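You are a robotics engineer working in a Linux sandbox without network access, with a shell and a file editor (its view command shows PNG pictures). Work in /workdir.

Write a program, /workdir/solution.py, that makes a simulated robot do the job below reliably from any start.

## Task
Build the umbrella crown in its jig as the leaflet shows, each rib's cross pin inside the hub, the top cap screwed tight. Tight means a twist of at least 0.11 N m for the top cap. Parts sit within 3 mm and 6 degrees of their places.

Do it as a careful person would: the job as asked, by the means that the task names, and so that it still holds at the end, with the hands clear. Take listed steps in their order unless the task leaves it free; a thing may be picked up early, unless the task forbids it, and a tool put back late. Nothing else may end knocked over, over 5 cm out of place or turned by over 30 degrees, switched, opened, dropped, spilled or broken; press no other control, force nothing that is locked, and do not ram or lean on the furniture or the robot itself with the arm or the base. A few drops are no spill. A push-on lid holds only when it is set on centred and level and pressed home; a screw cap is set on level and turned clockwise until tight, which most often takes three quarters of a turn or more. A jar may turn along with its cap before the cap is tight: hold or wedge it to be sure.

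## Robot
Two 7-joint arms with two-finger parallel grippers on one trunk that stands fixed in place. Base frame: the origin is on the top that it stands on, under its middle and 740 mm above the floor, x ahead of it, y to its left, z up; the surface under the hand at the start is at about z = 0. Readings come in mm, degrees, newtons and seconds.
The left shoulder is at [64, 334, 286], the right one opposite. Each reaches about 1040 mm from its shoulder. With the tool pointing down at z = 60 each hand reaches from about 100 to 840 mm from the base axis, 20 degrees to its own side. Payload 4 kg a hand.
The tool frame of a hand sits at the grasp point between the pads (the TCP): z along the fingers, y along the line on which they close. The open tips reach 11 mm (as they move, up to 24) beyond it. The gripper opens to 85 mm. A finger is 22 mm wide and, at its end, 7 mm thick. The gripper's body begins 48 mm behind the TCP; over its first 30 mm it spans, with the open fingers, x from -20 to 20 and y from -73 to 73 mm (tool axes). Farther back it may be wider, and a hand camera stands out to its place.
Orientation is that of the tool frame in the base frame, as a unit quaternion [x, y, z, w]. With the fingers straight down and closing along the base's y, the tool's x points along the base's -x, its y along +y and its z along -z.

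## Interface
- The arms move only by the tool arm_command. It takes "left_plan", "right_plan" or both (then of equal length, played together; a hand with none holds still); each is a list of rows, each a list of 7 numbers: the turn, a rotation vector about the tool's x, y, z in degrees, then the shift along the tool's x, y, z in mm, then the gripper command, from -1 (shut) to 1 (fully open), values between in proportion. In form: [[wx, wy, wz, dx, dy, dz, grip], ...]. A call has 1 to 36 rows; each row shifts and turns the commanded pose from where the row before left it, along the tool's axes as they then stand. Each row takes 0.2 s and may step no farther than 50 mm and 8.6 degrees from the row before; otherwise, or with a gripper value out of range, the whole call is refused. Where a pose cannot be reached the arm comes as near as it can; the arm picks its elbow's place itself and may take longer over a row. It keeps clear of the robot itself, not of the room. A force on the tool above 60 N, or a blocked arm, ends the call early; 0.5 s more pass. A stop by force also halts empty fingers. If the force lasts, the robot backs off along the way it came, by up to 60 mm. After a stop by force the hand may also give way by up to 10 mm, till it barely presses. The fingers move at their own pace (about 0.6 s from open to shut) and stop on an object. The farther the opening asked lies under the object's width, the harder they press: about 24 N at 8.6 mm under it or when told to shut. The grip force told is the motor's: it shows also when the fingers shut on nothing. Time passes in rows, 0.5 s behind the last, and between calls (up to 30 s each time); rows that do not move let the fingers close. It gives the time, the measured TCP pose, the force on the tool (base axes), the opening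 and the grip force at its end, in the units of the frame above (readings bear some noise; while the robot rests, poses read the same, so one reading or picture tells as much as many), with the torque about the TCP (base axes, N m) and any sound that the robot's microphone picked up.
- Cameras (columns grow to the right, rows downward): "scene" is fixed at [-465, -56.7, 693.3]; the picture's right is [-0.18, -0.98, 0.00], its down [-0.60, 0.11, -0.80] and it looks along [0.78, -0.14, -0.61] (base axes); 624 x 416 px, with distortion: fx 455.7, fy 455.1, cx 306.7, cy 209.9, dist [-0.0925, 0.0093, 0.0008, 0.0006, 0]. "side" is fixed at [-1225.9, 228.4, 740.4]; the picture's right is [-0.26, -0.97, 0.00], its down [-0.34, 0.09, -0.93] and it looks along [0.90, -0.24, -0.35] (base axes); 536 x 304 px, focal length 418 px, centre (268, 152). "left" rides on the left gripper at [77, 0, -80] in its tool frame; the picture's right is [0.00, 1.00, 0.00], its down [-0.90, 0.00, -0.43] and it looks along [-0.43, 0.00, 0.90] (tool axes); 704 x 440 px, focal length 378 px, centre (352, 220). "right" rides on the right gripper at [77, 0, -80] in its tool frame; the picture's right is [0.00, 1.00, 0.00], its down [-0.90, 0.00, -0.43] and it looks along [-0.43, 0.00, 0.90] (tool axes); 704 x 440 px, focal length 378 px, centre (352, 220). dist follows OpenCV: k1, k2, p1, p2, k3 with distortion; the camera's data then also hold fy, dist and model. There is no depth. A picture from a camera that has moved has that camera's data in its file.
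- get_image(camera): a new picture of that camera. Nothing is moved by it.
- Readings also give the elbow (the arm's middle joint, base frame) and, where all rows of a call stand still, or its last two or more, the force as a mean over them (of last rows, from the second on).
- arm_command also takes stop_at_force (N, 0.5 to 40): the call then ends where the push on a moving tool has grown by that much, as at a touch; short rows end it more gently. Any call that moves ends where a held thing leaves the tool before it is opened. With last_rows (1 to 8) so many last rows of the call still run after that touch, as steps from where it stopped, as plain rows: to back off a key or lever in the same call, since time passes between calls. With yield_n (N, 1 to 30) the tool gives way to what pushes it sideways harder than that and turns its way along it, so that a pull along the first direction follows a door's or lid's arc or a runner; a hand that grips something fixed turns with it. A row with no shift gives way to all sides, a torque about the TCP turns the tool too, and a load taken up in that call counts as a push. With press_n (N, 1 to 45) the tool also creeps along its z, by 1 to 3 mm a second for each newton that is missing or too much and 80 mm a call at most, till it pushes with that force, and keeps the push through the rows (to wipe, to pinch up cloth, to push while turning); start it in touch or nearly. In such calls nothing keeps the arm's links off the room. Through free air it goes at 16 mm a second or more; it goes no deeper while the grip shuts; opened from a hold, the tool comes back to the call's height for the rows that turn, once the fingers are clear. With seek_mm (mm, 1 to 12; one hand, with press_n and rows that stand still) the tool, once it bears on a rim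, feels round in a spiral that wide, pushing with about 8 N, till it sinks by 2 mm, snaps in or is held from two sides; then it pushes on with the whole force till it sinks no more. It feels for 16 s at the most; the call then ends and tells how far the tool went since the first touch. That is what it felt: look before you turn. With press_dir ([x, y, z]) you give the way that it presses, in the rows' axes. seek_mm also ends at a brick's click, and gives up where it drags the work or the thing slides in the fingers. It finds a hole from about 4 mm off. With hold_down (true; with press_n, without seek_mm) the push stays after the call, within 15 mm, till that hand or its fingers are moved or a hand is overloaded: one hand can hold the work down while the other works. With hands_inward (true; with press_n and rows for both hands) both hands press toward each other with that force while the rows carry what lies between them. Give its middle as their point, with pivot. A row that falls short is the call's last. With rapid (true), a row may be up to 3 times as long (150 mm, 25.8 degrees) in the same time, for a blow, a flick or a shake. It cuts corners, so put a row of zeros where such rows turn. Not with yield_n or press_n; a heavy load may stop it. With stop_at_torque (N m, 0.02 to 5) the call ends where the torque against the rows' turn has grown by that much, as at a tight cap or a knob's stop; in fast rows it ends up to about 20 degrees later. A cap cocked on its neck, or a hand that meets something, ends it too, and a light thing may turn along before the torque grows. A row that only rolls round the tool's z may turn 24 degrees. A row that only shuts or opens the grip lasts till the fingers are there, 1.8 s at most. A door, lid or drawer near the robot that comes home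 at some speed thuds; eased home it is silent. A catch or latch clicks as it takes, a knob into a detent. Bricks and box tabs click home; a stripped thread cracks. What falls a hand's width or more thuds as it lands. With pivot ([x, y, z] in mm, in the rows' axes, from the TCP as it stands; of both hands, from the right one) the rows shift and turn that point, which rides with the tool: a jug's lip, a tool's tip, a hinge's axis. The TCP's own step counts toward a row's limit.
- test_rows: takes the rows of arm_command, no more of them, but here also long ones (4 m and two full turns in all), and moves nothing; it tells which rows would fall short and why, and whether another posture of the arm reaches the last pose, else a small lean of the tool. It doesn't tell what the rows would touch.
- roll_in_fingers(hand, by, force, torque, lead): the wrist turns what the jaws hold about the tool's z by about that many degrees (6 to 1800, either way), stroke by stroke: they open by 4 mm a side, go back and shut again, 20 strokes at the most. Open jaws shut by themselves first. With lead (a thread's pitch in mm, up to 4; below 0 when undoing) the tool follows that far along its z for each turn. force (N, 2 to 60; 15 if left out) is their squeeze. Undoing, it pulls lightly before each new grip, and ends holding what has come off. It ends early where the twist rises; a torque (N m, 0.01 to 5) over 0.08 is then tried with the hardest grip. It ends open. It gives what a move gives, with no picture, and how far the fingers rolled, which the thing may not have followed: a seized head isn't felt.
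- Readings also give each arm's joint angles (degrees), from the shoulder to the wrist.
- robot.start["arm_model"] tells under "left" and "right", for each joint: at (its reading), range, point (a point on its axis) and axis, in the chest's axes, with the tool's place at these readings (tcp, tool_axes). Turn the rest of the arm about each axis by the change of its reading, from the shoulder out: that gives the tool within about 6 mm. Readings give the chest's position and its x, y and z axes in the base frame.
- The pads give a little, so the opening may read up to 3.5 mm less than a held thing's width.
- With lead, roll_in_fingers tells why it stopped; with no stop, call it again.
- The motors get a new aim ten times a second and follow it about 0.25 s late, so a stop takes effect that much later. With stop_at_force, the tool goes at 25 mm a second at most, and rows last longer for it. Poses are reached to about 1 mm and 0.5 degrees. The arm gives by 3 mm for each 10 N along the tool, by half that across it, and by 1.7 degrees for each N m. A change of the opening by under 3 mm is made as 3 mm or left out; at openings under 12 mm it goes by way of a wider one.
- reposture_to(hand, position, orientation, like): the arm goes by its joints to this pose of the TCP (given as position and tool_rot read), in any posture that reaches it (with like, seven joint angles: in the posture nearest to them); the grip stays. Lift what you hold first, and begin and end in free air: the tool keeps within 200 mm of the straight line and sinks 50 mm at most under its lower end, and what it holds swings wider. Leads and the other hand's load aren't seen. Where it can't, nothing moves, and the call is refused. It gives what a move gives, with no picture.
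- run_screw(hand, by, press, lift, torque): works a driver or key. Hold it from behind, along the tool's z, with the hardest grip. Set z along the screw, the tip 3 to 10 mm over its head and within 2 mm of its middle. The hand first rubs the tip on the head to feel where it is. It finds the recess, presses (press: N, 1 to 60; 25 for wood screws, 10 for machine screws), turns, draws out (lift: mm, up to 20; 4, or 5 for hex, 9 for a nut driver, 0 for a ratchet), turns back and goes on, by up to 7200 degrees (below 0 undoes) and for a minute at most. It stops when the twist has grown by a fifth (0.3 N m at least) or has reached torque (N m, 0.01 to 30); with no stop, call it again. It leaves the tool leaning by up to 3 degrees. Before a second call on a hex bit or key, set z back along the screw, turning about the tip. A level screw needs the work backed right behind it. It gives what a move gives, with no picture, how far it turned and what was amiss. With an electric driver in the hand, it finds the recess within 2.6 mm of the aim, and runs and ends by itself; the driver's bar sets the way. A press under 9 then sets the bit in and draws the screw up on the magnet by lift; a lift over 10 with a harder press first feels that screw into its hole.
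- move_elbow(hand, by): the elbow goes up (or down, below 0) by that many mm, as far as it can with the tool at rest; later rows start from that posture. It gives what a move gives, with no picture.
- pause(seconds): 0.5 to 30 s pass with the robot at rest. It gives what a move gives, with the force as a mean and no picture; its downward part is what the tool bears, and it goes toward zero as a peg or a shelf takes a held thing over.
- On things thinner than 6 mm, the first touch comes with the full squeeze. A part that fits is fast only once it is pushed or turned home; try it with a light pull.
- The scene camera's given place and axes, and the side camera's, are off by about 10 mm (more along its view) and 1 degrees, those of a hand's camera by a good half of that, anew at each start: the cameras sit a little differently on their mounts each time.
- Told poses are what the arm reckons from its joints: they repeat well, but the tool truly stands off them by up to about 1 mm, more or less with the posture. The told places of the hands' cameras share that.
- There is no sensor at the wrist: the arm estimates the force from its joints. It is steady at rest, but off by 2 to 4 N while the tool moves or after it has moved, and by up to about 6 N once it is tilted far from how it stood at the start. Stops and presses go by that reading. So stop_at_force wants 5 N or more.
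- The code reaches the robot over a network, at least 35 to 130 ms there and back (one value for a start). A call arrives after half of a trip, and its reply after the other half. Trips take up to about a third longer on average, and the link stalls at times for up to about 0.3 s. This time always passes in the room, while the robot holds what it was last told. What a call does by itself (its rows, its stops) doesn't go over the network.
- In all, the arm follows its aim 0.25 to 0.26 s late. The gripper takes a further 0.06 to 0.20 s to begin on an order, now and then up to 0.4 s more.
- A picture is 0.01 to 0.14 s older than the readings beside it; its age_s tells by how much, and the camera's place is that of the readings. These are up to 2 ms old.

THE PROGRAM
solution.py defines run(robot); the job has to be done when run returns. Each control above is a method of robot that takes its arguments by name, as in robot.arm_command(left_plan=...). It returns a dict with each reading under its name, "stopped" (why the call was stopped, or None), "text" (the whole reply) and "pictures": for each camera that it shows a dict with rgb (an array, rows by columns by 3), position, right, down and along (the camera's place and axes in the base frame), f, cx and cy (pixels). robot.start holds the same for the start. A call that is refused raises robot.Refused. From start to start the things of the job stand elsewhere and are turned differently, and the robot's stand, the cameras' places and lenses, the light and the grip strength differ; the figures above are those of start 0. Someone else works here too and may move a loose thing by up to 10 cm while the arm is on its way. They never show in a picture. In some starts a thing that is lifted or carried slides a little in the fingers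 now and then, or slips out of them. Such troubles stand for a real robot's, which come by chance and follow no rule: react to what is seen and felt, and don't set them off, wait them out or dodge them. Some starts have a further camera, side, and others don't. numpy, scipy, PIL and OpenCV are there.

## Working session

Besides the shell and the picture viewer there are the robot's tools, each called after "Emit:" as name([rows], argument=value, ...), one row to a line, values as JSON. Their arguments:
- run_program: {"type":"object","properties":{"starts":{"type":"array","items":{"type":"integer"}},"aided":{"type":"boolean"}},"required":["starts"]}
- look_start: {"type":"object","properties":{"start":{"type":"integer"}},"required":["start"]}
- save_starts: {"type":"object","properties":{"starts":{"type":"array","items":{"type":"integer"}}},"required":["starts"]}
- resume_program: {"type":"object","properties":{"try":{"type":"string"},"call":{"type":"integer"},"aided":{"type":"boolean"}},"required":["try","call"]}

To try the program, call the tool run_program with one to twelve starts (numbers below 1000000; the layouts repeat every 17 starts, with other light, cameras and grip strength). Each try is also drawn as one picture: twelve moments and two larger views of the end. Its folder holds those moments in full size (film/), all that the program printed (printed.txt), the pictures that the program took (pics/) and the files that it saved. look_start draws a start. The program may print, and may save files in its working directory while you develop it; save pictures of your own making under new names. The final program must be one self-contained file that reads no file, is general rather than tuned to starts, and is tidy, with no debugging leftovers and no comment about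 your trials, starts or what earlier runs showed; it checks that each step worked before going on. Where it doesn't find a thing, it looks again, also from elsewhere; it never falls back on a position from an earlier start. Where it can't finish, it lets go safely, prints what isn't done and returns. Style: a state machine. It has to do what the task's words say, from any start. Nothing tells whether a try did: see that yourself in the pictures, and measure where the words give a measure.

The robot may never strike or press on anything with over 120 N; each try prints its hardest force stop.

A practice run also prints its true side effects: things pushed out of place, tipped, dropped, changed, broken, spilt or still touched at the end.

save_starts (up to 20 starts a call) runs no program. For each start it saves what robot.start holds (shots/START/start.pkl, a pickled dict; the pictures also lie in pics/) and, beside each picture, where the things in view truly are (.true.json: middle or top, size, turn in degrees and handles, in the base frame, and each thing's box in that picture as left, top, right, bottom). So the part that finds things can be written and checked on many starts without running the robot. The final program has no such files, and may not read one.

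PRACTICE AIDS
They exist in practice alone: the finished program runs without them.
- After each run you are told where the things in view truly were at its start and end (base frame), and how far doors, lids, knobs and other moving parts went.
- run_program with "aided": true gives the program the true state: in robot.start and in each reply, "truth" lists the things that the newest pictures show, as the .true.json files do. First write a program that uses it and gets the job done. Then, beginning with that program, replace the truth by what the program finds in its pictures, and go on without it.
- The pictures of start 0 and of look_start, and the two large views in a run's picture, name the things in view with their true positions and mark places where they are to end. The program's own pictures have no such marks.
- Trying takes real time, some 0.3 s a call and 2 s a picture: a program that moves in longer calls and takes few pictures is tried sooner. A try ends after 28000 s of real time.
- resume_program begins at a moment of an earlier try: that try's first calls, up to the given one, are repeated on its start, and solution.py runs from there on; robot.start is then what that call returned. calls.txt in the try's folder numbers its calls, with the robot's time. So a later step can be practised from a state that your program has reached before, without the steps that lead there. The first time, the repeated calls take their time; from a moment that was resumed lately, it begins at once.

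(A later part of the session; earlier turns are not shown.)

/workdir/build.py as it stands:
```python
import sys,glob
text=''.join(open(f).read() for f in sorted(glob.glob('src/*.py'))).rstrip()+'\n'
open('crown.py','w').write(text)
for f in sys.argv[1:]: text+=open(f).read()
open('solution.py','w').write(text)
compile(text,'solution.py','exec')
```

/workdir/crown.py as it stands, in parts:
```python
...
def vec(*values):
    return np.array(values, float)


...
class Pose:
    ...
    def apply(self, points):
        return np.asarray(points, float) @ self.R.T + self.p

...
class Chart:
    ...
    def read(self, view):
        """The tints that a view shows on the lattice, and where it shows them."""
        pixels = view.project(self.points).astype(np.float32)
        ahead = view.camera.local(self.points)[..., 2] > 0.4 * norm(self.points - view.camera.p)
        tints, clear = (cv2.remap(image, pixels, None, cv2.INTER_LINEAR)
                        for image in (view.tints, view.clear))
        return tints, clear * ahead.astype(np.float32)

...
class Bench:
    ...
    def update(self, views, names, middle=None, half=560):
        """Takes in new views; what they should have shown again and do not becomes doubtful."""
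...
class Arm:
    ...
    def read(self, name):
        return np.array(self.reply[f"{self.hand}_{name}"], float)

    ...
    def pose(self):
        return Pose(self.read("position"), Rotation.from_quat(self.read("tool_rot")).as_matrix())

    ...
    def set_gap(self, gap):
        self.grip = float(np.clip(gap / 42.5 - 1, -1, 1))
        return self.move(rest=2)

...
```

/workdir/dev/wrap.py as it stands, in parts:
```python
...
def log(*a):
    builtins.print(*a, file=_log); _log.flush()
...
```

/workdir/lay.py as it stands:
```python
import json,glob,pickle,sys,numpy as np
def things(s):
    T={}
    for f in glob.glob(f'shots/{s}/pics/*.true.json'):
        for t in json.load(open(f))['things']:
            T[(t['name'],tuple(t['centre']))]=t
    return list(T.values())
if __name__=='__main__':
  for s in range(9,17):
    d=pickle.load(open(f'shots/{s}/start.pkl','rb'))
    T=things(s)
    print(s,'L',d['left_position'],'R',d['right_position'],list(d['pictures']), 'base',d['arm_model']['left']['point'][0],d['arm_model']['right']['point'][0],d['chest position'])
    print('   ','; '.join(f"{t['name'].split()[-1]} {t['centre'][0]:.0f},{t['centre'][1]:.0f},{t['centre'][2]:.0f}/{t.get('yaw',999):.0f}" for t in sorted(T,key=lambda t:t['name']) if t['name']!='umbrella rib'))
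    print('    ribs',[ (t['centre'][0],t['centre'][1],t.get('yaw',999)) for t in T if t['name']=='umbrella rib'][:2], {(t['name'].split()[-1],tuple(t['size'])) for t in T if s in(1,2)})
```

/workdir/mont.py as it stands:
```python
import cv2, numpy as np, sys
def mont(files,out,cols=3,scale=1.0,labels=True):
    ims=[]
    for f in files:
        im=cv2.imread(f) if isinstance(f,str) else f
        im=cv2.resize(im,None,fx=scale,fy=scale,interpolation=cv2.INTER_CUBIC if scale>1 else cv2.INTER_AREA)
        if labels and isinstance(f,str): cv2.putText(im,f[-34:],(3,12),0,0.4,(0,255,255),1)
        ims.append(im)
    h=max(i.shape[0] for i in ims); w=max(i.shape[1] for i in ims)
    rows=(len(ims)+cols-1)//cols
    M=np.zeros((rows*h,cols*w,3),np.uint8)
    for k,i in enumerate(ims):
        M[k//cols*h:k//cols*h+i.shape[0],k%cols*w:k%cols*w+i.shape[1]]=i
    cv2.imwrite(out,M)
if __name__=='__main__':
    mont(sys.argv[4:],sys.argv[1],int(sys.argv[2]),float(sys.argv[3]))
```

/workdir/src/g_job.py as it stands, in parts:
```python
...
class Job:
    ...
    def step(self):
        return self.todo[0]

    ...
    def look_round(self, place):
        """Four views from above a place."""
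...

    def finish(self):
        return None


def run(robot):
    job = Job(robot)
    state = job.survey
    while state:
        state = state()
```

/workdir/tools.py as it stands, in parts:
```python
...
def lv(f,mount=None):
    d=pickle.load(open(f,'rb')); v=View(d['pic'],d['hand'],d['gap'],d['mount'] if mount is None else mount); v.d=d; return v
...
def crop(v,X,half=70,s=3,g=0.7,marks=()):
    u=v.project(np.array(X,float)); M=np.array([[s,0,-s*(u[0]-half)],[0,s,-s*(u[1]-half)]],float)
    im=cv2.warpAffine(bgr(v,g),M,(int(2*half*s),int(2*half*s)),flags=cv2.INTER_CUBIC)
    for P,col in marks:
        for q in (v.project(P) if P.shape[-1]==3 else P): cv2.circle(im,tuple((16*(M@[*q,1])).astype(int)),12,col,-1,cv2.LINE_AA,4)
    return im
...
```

View /workdir/runs/015_start6/film.png

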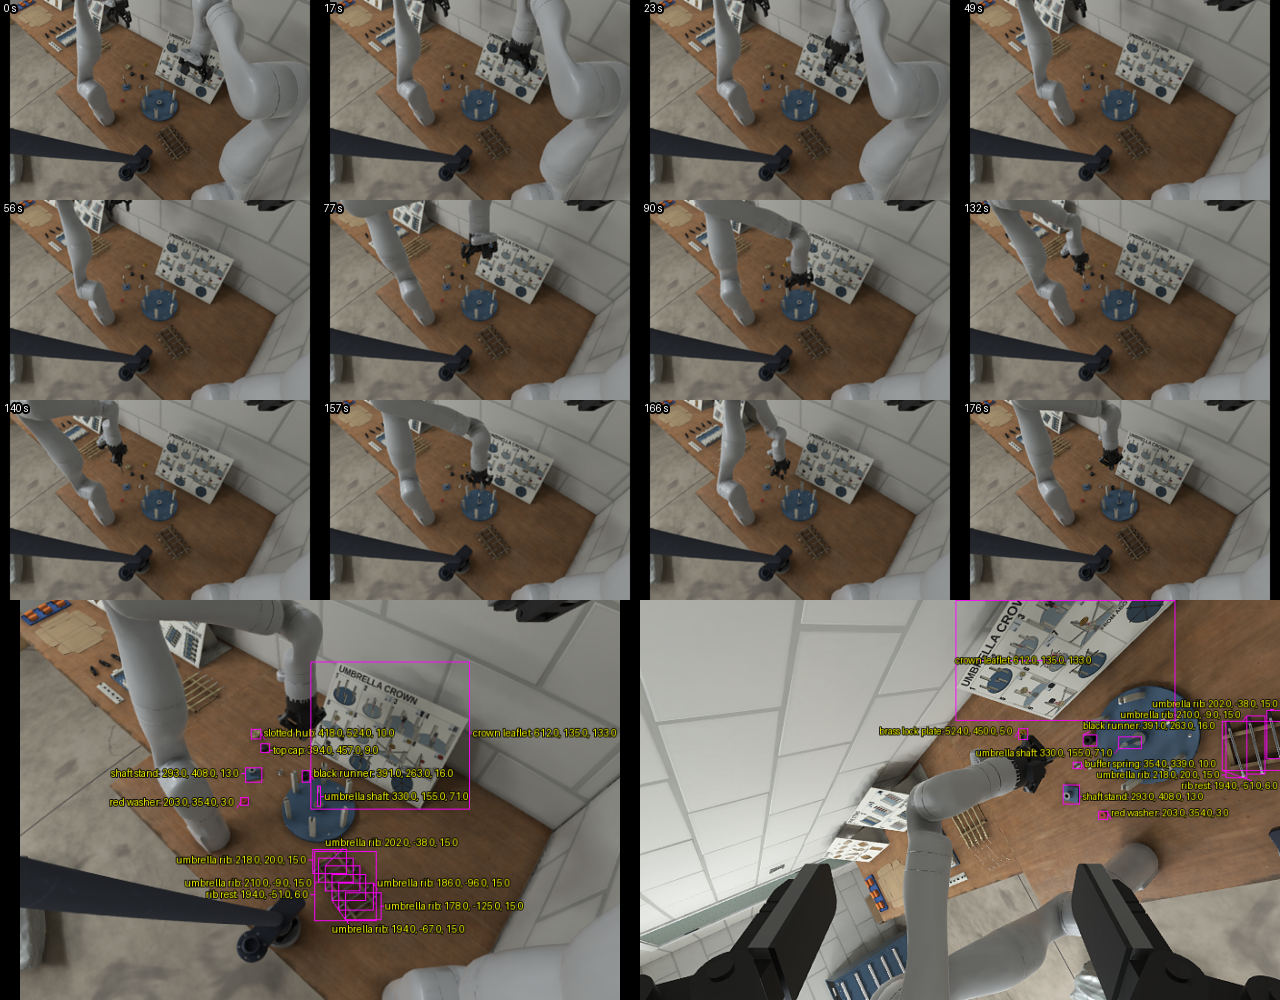

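```bash
cd /workdir && python3 - <<'E'
p='/workdir/src/g_job.py'; s=open(p).read()
s=s.replace('''    def finish(self):''','''    def search(self):
        arm, self.held = self.arm, None
        arm.set_gap(85)
        place = arm.pose.p
        views = self.look_round(vec(place[0], place[1], 260))
        self.bench.update(views, [self.step.kind.name], place * [1, 1, 0], 200)
        return self.choose

    def finish(self):''')
s=s.replace('''    while state:
        state = state()''','''    for _ in range(4):
        try:
            while state:
                state = state()
        except Trouble as trouble:
            log("TROUBLE", trouble)
            state = job.search''')
open(p,'w').write(s)
E
python3 build.py dev/wrap.py
cat > lg.sh <<'E'
#!/bin/bash
# lg.sh start [width]: key lines of the last log
sed -n '/CAL/,$p' $(ls -d runs/*_start$1|tail -1)/log.txt | grep -v '^   \. \|^   \[v\|ALIGN\|^HEX\|^PLAN\|^SEEN\|^PLACE' | sed 's/stopped in row.*changed by.*/FORCE/' | cut -c1-${2:-150}
E
chmod +x lg.sh
```

```text
(no output)
```

Emit:
run_program(starts=[6])

```text
start 6: the program ran to its end; ended at 291 s after 118 calls; force stops 0; side effects: none; picture: runs/016_start6/film.png
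truly, at the start (base frame, mm): umbrella shaft middle [293.0, 408.0, 65.0], turned -125.0 degrees; black runner middle [413.0, 378.0, 16.0], turned -159.0 degrees; buffer spring middle [354.0, 339.0, 10.0], turned 27.0 degrees; slotted hub middle [418.0, 524.0, 10.0], turned -55.0 degrees; brass lock plate middle [524.0, 450.0, 5.0], turned -114.0 degrees; red washer middle [203.0, 354.0, 3.0], turned -109.0 degrees; umbrella rib middle [218.0, 20.0, 15.0], turned -14.0 degrees; umbrella rib middle [210.0, -9.0, 15.0], turned -16.0 degrees; umbrella rib middle [202.0, -38.0, 15.0], turned -15.0 degrees; umbrella rib middle [194.0, -67.0, 15.0], turned -14.0 degrees; umbrella rib middle [186.0, -96.0, 15.0], turned -15.0 degrees; umbrella rib middle [178.0, -125.0, 15.0], turned -16.0 degrees; top cap middle [394.0, 457.0, 9.0], turned -12.0 degrees; crown leaflet middle [612.0, 135.0, 133.0], turned -85.0 degrees; shaft stand middle [293.0, 408.0, 13.0], turned -125.0 degrees; rib rest middle [194.0, -51.0, 6.0], turned -105.0 degrees
truly, at the end (base frame, mm): umbrella shaft middle [330.0, 155.0, 71.0], turned 149.0 degrees; black runner middle [305.0, 142.0, 28.0], turned 165.0 degrees; buffer spring middle [354.0, 339.0, 10.0], turned 27.0 degrees; slotted hub middle [418.0, 524.0, 10.0], turned -55.0 degrees; brass lock plate middle [524.0, 450.0, 5.0], turned -114.0 degrees; red washer middle [203.0, 354.0, 3.0], turned -109.0 degrees; umbrella rib middle [218.0, 20.0, 15.0], turned -14.0 degrees; umbrella rib middle [210.0, -9.0, 15.0], turned -16.0 degrees; umbrella rib middle [202.0, -38.0, 15.0], turned -15.0 degrees; umbrella rib middle [194.0, -67.0, 15.0], turned -14.0 degrees; umbrella rib middle [186.0, -96.0, 15.0], turned -15.0 degrees; umbrella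 rib middle [178.0, -125.0, 15.0], turned -16.0 degrees; top cap middle [394.0, 457.0, 9.0], turned -12.0 degrees; crown leaflet middle [612.0, 135.0, 133.0], turned -85.0 degrees; rib rest middle [194.0, -51.0, 6.0], turned -105.0 degrees; shaft stand middle [293.0, 408.0, 13.0], turned -126.0 degrees
truly, parts that move: white tip turns from 0 (shut) to 90 (open) degrees: -5 at the start, -5 to -5 on the way, -5 at the end
```

```bash
cd /workdir && ./lg.sh 6 | grep -v REFIND | tail -n +8
```

```text
SEAT shaft [ 0.26 -0.18 11.9 ] FORCE
STEP runner None
GRIP 25.6 held [-0.45  0.34 50.7 ] [ 0.61 -0.17  0.  ] 0.0 0.6308799765061359
HOVER [-0.25 -0.74  0.  ] 0.08117887672090685 0.6201052716730063
TIPHERE [  3.36   2.49 130.  ] 0.8107912085273049
TROUBLE the left arm stopped: stopped in row 3 (left hand): the held thing left the tool; the commanded pose is now the measured one
STEP runner None
TROUBLE no hand can grip it
STEP runner None
TROUBLE no hand can grip it
STEP runner None
TROUBLE no hand can grip it
```

```bash
cd /workdir && sed -n '/STEP runner/,/TROUBLE/p' runs/016_start6/log.txt | sed -n '/GRIP/,$p' | cut -c1-260 | head -16; python3 -c "
from tools import *
r='runs/016_start6'; V={i:lv(f'{r}/v{i:03d}.pkl') for i in range(20,24)}
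J=np.array([330.9,155.9,0])
ims=[crop(V[20],V[20].tool.apply([0,0,20]),110,1.8),crop(V[21],V[21].tool.apply([15,0,30]),110,1.8),crop(V[22],J+[0,0,50],80,2.475),crop(V[23],J+[0,0,50],80,2.475)]
mont(ims,'v/a.png',4)
"
```

```text
GRIP 25.6 held [-0.45  0.34 50.7 ] [ 0.61 -0.17  0.  ] 0.0 0.6308799765061359
   . l t172.6 aim [414.62 380.32  80.92] y-105 t0 err [-0.02  0.28  0.38] F[-0.3 -0.4 -0.6] g25.6 q[ -8  28   1 121  -1  31 -66]  
PLACE [331.09 156.46  82.7 ] -150.04926879537817 [ 32.   8.   0. 115.  -0.  57. -62.] 26.705791728187336
   . l t174.5 aim [414.62 380.32 222.75] y-105 t0 err [-1.02 -0.12 -0.05] F[0.4 0.7 0. ] g25.2 q[ -7  12   2 109  -1  58 -66]  
   . l t177.3 aim [296.44 136.54 222.75] y-150 t0 err [-0.34  0.06  0.05] F[ 0.7  2.3 -0.4] g25.2 q[ 35   6  -4 117   0  57 -69]  
   . l t178.6 aim [296.43 136.49 192.75] y-150 t0 err [ 0.37  0.11 -0.25] F[-0.3 -0.3  0.6] g25.2 q[ 35   9  -4 121   0  51 -69]  
   [v021] left [296.79 137.29 192.79]
HOVER [-0.25 -0.74  0.  ] 0.08117887672090685 0.6201052716730063
TIPHERE [  3.36   2.49 130.  ] 0.8107912085273049
   . l t179.7 aim [335.16 158.42 183.7 ] y-150 t0 err [-14.56  -7.92   9.2 ] F[-0.6 -1.   0.3] g0.0 q[ 32  10  -2 119   0  51 -64] stopped in row 3 (left hand): the held thing left the tool; the commanded pose is now the measured one heard: thud
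TROUBLE the left arm stopped: stopped in row 3 (left hand): the held thing left the tool; the commanded pose is now the measured one
STEP runner None
TROUBLE no hand can grip it
STEP runner None
TROUBLE no hand can grip it
STEP runner None
```

View /workdir/v/a.png

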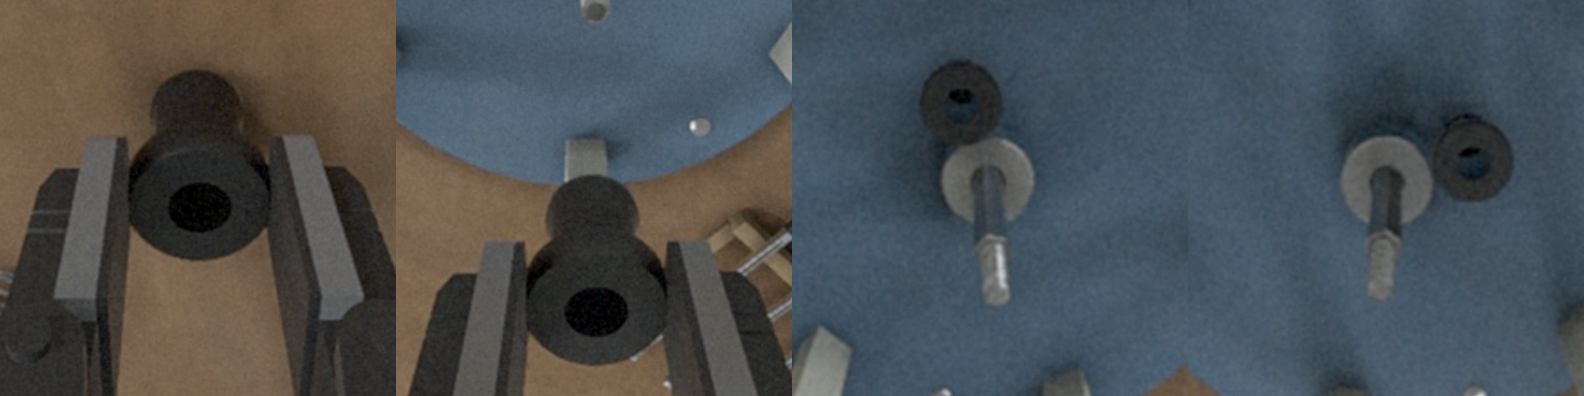

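```bash
cd /workdir && ls && wc -l src/*.py
```

```text
an1.py
build.py
cam.py
crown.py
dev
fitjig.py
lay.py
lg.sh
meas.py
mont.py
ortho.py
pics
runs
shots
solution.py
src
start0
tools.py
v
  101 src/a_head.py
  220 src/b_view.py
  200 src/c_shapes.py
  247 src/d_find.py
  157 src/e_arm.py
  107 src/f_plan.py
  308 src/g_job.py
 1340 total
```

```bash
cd /workdir && cat src/a_head.py src/b_view.py
```

```text
"""Builds the umbrella crown in its jig with either hand, guided by the hand cameras.

Order of the leaflet: shaft, runner, spring, hub, six ribs, lock plate, washer, top cap.
Lengths are in mm, angles in degrees, poses in the base frame unless said otherwise.
"""
from collections import namedtuple
from functools import cached_property
from itertools import product

import cv2
import numpy as np
from scipy.ndimage import gaussian_filter1d, maximum_filter
from scipy.spatial import ConvexHull
from scipy.spatial.transform import Rotation

# ---------------------------------------------------------------- geometry

UP = np.array([0.0, 0.0, 1.0])


def vec(*values):
    return np.array(values, float)


def norm(v):
    return np.linalg.norm(v, axis=-1)


def unit(v):
    return v / (norm(v)[..., None] + 1e-12)


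def turn(vector):
    """Matrix of a rotation vector."""
    return cv2.Rodrigues(np.radians(np.asarray(vector, float)))[0]


def turn_z(angle):
    return turn([0, 0, angle])


def turn_of(matrix):
    """Rotation vector of a matrix."""
    return np.degrees(Rotation.from_matrix(matrix).as_rotvec())


def bearing(v):
    return float(np.degrees(np.arctan2(v[1], v[0])))


def wrap(angle, period=360):
    return (angle + period / 2) % period - period / 2


def heading(angle):
    return vec(np.cos(np.radians(angle)), np.sin(np.radians(angle)), 0)


class Pose:
    """A rigid placement: position p and axes R."""

    def __init__(self, p=(0, 0, 0), R=None):
        self.p = np.array(p, float)
        self.R = np.eye(3) if R is None else np.array(R, float)

    def __matmul__(self, other):
        return Pose(self.apply(other.p), self.R @ other.R)

    def apply(self, points):
        return np.asarray(points, float) @ self.R.T + self.p

    def local(self, points):
        return (np.asarray(points, float) - self.p) @ self.R

    def inverse(self):
        return Pose(-self.R.T @ self.p, self.R.T)

    def shifted(self, shift):
        return Pose(self.p + shift, self.R)

    def at_height(self, z):
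        return Pose([self.p[0], self.p[1], z], self.R)

    @property
    def yaw(self):
        return bearing(self.R[:, 0])

    @property
    def tilt(self):
        return float(np.degrees(np.arccos(min(1.0, abs(self.R[2, 2])))))


def upright(p, yaw=0.0):
    return Pose(p, turn_z(yaw))


def tool_down(yaw, lean=0.0):
    """Axes of a tool that points down, its camera looking toward yaw, leaning that way."""
    return turn_z(yaw) @ turn([0, -lean, 0]) @ np.diag([-1.0, 1.0, -1.0])


# ---------------------------------------------------------------- pictures and edge fitting

CAMERA = Pose([77, 0, -79.6], [[0, -0.9026, -0.4305], [1, 0, 0], [0, -0.4305, 0.9026]])


def tip_reach(gap):
    """How far the finger tips stand beyond the TCP at an opening."""
    return float(np.interp(gap, [0, 9, 26, 40, 55, 70, 85], [24.3, 24.4, 24.0, 22.7, 20.2, 16.4, 11]))


def behind_box(points, eye, low, high):
    """Which points an axis-aligned box hides from the eye."""
    way = eye - points
    way = np.where(np.abs(way) < 1e-9, 1e-9, way)
    a, b = (np.asarray(low) - points) / way, (np.asarray(high) - points) / way
    enter, leave = np.minimum(a, b).max(-1), np.maximum(a, b).min(-1)
    return (leave > np.maximum(enter, 0)) & (enter < 1)


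def behind_drum(points, eye, radius, bottom, top):
    """Which points a cylinder on the z axis hides from the eye."""
    way = eye - points
    rise = np.where(np.abs(way[:, 2]) < 1e-9, 1e-9, way[:, 2])
    a, b = (bottom - points[:, 2]) / rise, (top - points[:, 2]) / rise
    first, last = np.maximum(np.minimum(a, b), 0), np.minimum(np.maximum(a, b), 1)
    nearest = -(points[:, :2] * way[:, :2]).sum(1) / (norm(way[:, :2]) ** 2 + 1e-9)
    t = np.clip(nearest, first, np.maximum(first, last))
    return (last > first) & (norm(points[:, :2] + t[:, None] * way[:, :2]) < radius)


class View:
    """One picture of a hand camera, with the places of the camera and of the fingers."""

    def __init__(self, picture, hand, gap, mount):
        self.hand, self.gap = hand, gap
        self.rgb = picture["rgb"].astype(np.float32)
        self.focal, self.centre = picture["f"], vec(picture["cx"], picture["cy"])
        u, _, vt = np.linalg.svd(np.stack([picture[k] for k in ("right", "down", "along")], 1))
        self.told = Pose(picture["position"], u @ vt)
        self.tool = self.told @ CAMERA.inverse()
        self.set_mount(mount)

    def set_mount(self, mount):
        """Corrects the told camera pose by how the camera truly sits on its mount."""
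        self.camera = self.told @ Pose(mount[:3], turn(mount[3:]))

    def project(self, points):
        q = self.camera.local(points)
        return self.centre + self.focal * q[..., :2] / np.maximum(q[..., 2:], 1.0)

    def on_level(self, pixels, z):
        """The points at height z that these pixels show."""
        d = (np.asarray(pixels, float) - self.centre) / self.focal
        rays = np.concatenate([d, np.ones_like(d[..., :1])], -1) @ self.camera.R.T
        return self.camera.p + rays * (z - self.camera.p[2]) / np.minimum(rays[..., 2:], -1e-3)

    def sees(self, points, border=5):
        """Which points lie in the picture and not behind a finger."""
        size = vec(*self.rgb.shape[1::-1])
        pixels = self.project(points)
        seen = ((pixels > border) & (pixels < size - 1 - border)).all(-1)
        seen &= self.camera.local(points)[..., 2] > 30
        local, eye = self.tool.local(points), self.tool.local(self.camera.p)
        tip, inner = tip_reach(self.gap), self.gap / 2
        for side in (vec(1, 1, 1), vec(1, -1, 1)):
            for low, high in (([-12, inner + 0.3, tip - 40], [12, inner + 9, tip + 1]),
                              ([-9, inner + 8, tip - 40], [9, inner + 16, tip - 3]),
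                              ([-21, inner - 2, -70], [21, inner + 50, tip - 36])):
                seen &= ~behind_box(local * side, eye * side, low, high)
        return seen

    def sample(self, pixels, image=None):
        image = self.rgb if image is None else image
        flat = np.asarray(pixels, np.float32).reshape(-1, 2)
        grid = np.pad(flat, ((0, -len(flat) % 1024), (0, 0))).reshape(-1, 1024, 2)
        out = cv2.remap(image, grid, None, cv2.INTER_LINEAR, borderMode=cv2.BORDER_REPLICATE)
        return out.reshape(grid.shape[0] * 1024, -1)[:len(flat)].reshape(*np.shape(pixels)[:-1], -1)

    def normals(self, points, tangents):
        """Pixels of edge points, and the edges' normals there (to the inside of an outline)."""
        pixels = self.project(points)
        along = unit(self.project(points + 0.1 * tangents) - pixels)
        return pixels, np.stack([along[:, 1], -along[:, 0]], 1)

    @cached_property
    def slopes(self):
        """Colour change per pixel along columns and along rows."""
        soft = cv2.GaussianBlur(self.rgb, (0, 0), 1.0)
        return [cv2.Sobel(soft, cv2.CV_32F, i, 1 - i, scale=1 / 8) for i in (1, 0)]

    @cached_property
    def clear(self):
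        """1 at the pixels that no finger covers."""
        height, width = self.rgb.shape[:2]
        pixels = np.stack(np.meshgrid(np.arange(2, width, 4), np.arange(2, height, 4)), -1)
        rays = np.dstack([(pixels - self.centre) / self.focal, np.ones(pixels.shape[:2])])
        seen = self.sees(self.camera.apply(300 * rays), 0).astype(np.float32)
        return cv2.resize(cv2.erode(seen, np.ones((3, 3))), (width, height))

    @cached_property
    def tints(self):
        """Each pixel's log brightness, redness and blueness against the bench round it."""
        red, green, blue = cv2.split(np.log(cv2.GaussianBlur(self.rgb, (0, 0), 0.7) + 4))
        tints = np.dstack([green, red - green, blue - green])
        wood = (green > 3.6) & (np.abs(red - green - 0.28) < 0.2) & (np.abs(blue - green + 0.3) < 0.2)
        usual = np.median(tints[wood], 0) if wood.sum() > 2000 else vec(4.5, 0.26, -0.29)
        sums = cv2.resize(np.dstack([tints - usual, green * 0 + 1]) * wood[..., None], None,
                          fx=1 / 8, fy=1 / 8, interpolation=cv2.INTER_AREA)
        sums = cv2.resize(cv2.GaussianBlur(sums, (0, 0), 5), green.shape[::-1])
        return (tints - usual - sums[..., :3] / (sums[..., 3:] + 0.05)).astype(np.float32)

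    def find_edges(self, points, tangents, inks, reach):
        """The strongest edge across each model edge point, within reach pixels."""
        pixels, across = self.normals(points, tangents)
        along = np.stack([-across[:, 1], across[:, 0]], 1)
        steps = np.arange(-reach - 3, reach + 3.01, 0.5)
        grid = (pixels[:, None, None] + steps[:, None, None] * across[:, None, None]
                + np.arange(-2.0, 3.0)[:, None] * along[:, None, None])
        slope = 2 * gaussian_filter1d(self.sample(grid).mean(2), 1.5, axis=1, order=1)
        power = contrast(slope, inks[:, None])
        peak = np.zeros(power.shape, bool)
        peak[:, 6:-6] = (power[:, 6:-6] >= power[:, 5:-7]) & (power[:, 6:-6] >= power[:, 7:-5])
        merit = np.where(peak, np.maximum(power, 0) * np.exp(-0.5 * (steps / reach) ** 2), -1)
        k, i = merit[:, 6:-6].argmax(1) + 6, np.arange(len(points))
        a, b, c = power[i, k - 1], power[i, k], power[i, k + 1]
        offset = steps[k] + np.clip(0.25 * (a - c) / np.minimum(a - 2 * b + c, -1e-6), -0.5, 0.5)
        weight = np.where(peak[i, k], np.clip((b - 2) / 5, 0, 1), 0)
        return pixels + offset[:, None] * across, across, weight


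def contrast(slope, inks):
    """Edge strength: along the expected colour step where one is given, else of any kind."""
    return np.where(inks.any(-1), (slope * inks).sum(-1), norm(slope))


Fit = namedtuple("Fit", "pose support count")


def visible_edges(view, shape, pose, screen=None):
    """The edge points of a shape that a view can show: places, tangents and colour steps."""
    points, tangents, inks = shape.outline(pose.local(view.camera.p))
    world = pose.apply(points)
    seen = view.sees(world)
    if screen is not None:
        seen &= ~screen(world, view.camera.p)
    return points[seen], tangents[seen], inks[seen]


def scan(view, shape, pose, shifts, screen=None):
    """How well the shape's edges match the picture at each shift of its pose (0 to 1)."""
    points, tangents, inks = visible_edges(view, shape, pose, screen)
    if len(points) < 8:
        return np.zeros(len(shifts))
    keep = np.linspace(0, len(points) - 1, min(len(points), 120)).astype(int)
    points, inks = pose.apply(points[keep]), inks[keep]
    across = view.normals(points, tangents[keep] @ pose.R.T)[1]
    pixels = view.project(points + shifts[:, None])
    du, dv = (view.sample(pixels, slope) for slope in view.slopes)
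    nu, nv = across[:, :1], across[:, 1:]
    normal, lateral = contrast(du * nu + dv * nv, inks), norm(dv * nu - du * nv)
    return (np.maximum(normal - lateral, 0) / (np.abs(normal) + lateral + 5)).mean(1)


def match_edges(view, shape, pose, reach, screen=None):
    """A view, the shape's edge points in it, and for each the edge found, its normal and weight."""
    points, tangents, inks = visible_edges(view, shape, pose, screen)
    if not len(points):
        return view, points, np.zeros((0, 2)), np.zeros((0, 2)), np.zeros(0)
    return (view, points, *view.find_edges(pose.apply(points), tangents @ pose.R.T, inks, reach))


def solve(residuals, start, spread, weight, scale):
    """Robust least squares; spread tells how far each unknown may be from zero."""
    x, free = start.copy(), np.flatnonzero(spread)
    for _ in range(3):
        r = residuals(x)
        slope = np.stack([(residuals(x + 0.01 * np.eye(len(x))[i]) - r) / 0.01 for i in free], 1)
        w = weight / (1 + (r / scale) ** 2) / (2 * scale) ** 2
        prior = 1 / spread[free] ** 2
        x[free] -= np.linalg.solve(slope.T @ (slope * w[:, None]) + np.diag(prior),
                                   slope.T @ (w * r) + prior * x[free])
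    return x


def fit(views, shape, start, spread, axes=None, screen=None, reaches=(4, 2.5, 1.5, 1.5)):
    """Refines a pose on the edges; spread is its freedom (3 shifts, 3 turns) along the axes."""
    axes = np.eye(3) if axes is None else axes

    def placed(x):
        return Pose(start.p + axes @ x[:3], turn(axes @ x[3:]) @ start.R)

    def residuals(x):
        pose = placed(x)
        return np.concatenate([((view.project(pose.apply(points)) - found) * across).sum(1)
                               for view, points, found, across, _ in matches])

    x = np.zeros(6)
    for reach in reaches:
        matches = [match_edges(view, shape, placed(x), reach, screen) for view in views]
        if sum(len(m[1]) for m in matches) < 8:
            return Fit(start, 0.0, 0)
        weight = np.concatenate([m[4] for m in matches])
        x = solve(residuals, x, np.array(spread, float), weight, max(0.35, reach / 4))
    return Fit(placed(x), float((weight * (np.abs(residuals(x)) < 0.8)).mean()), len(weight))


def grid(*spans, axes=None):
    """Shifts on a lattice; each span is (half width, step) along one axis."""
    lines = [np.arange(-round(h / s), round(h / s) + 1) * s if h else [0.0] for h, s in spans]
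    shifts = np.stack(np.meshgrid(*lines, indexing="ij"), -1).reshape(-1, 3)
    return shifts if axes is None else shifts @ axes.T


def best_match(view, shape, poses, shifts, screen=None):
    """The best of all shifts of all poses."""
    scores = np.array([scan(view, shape, pose, shifts, screen) for pose in poses])
    i, k = np.unravel_index(scores.argmax(), scores.shape)
    return poses[i].shifted(shifts[k])
```

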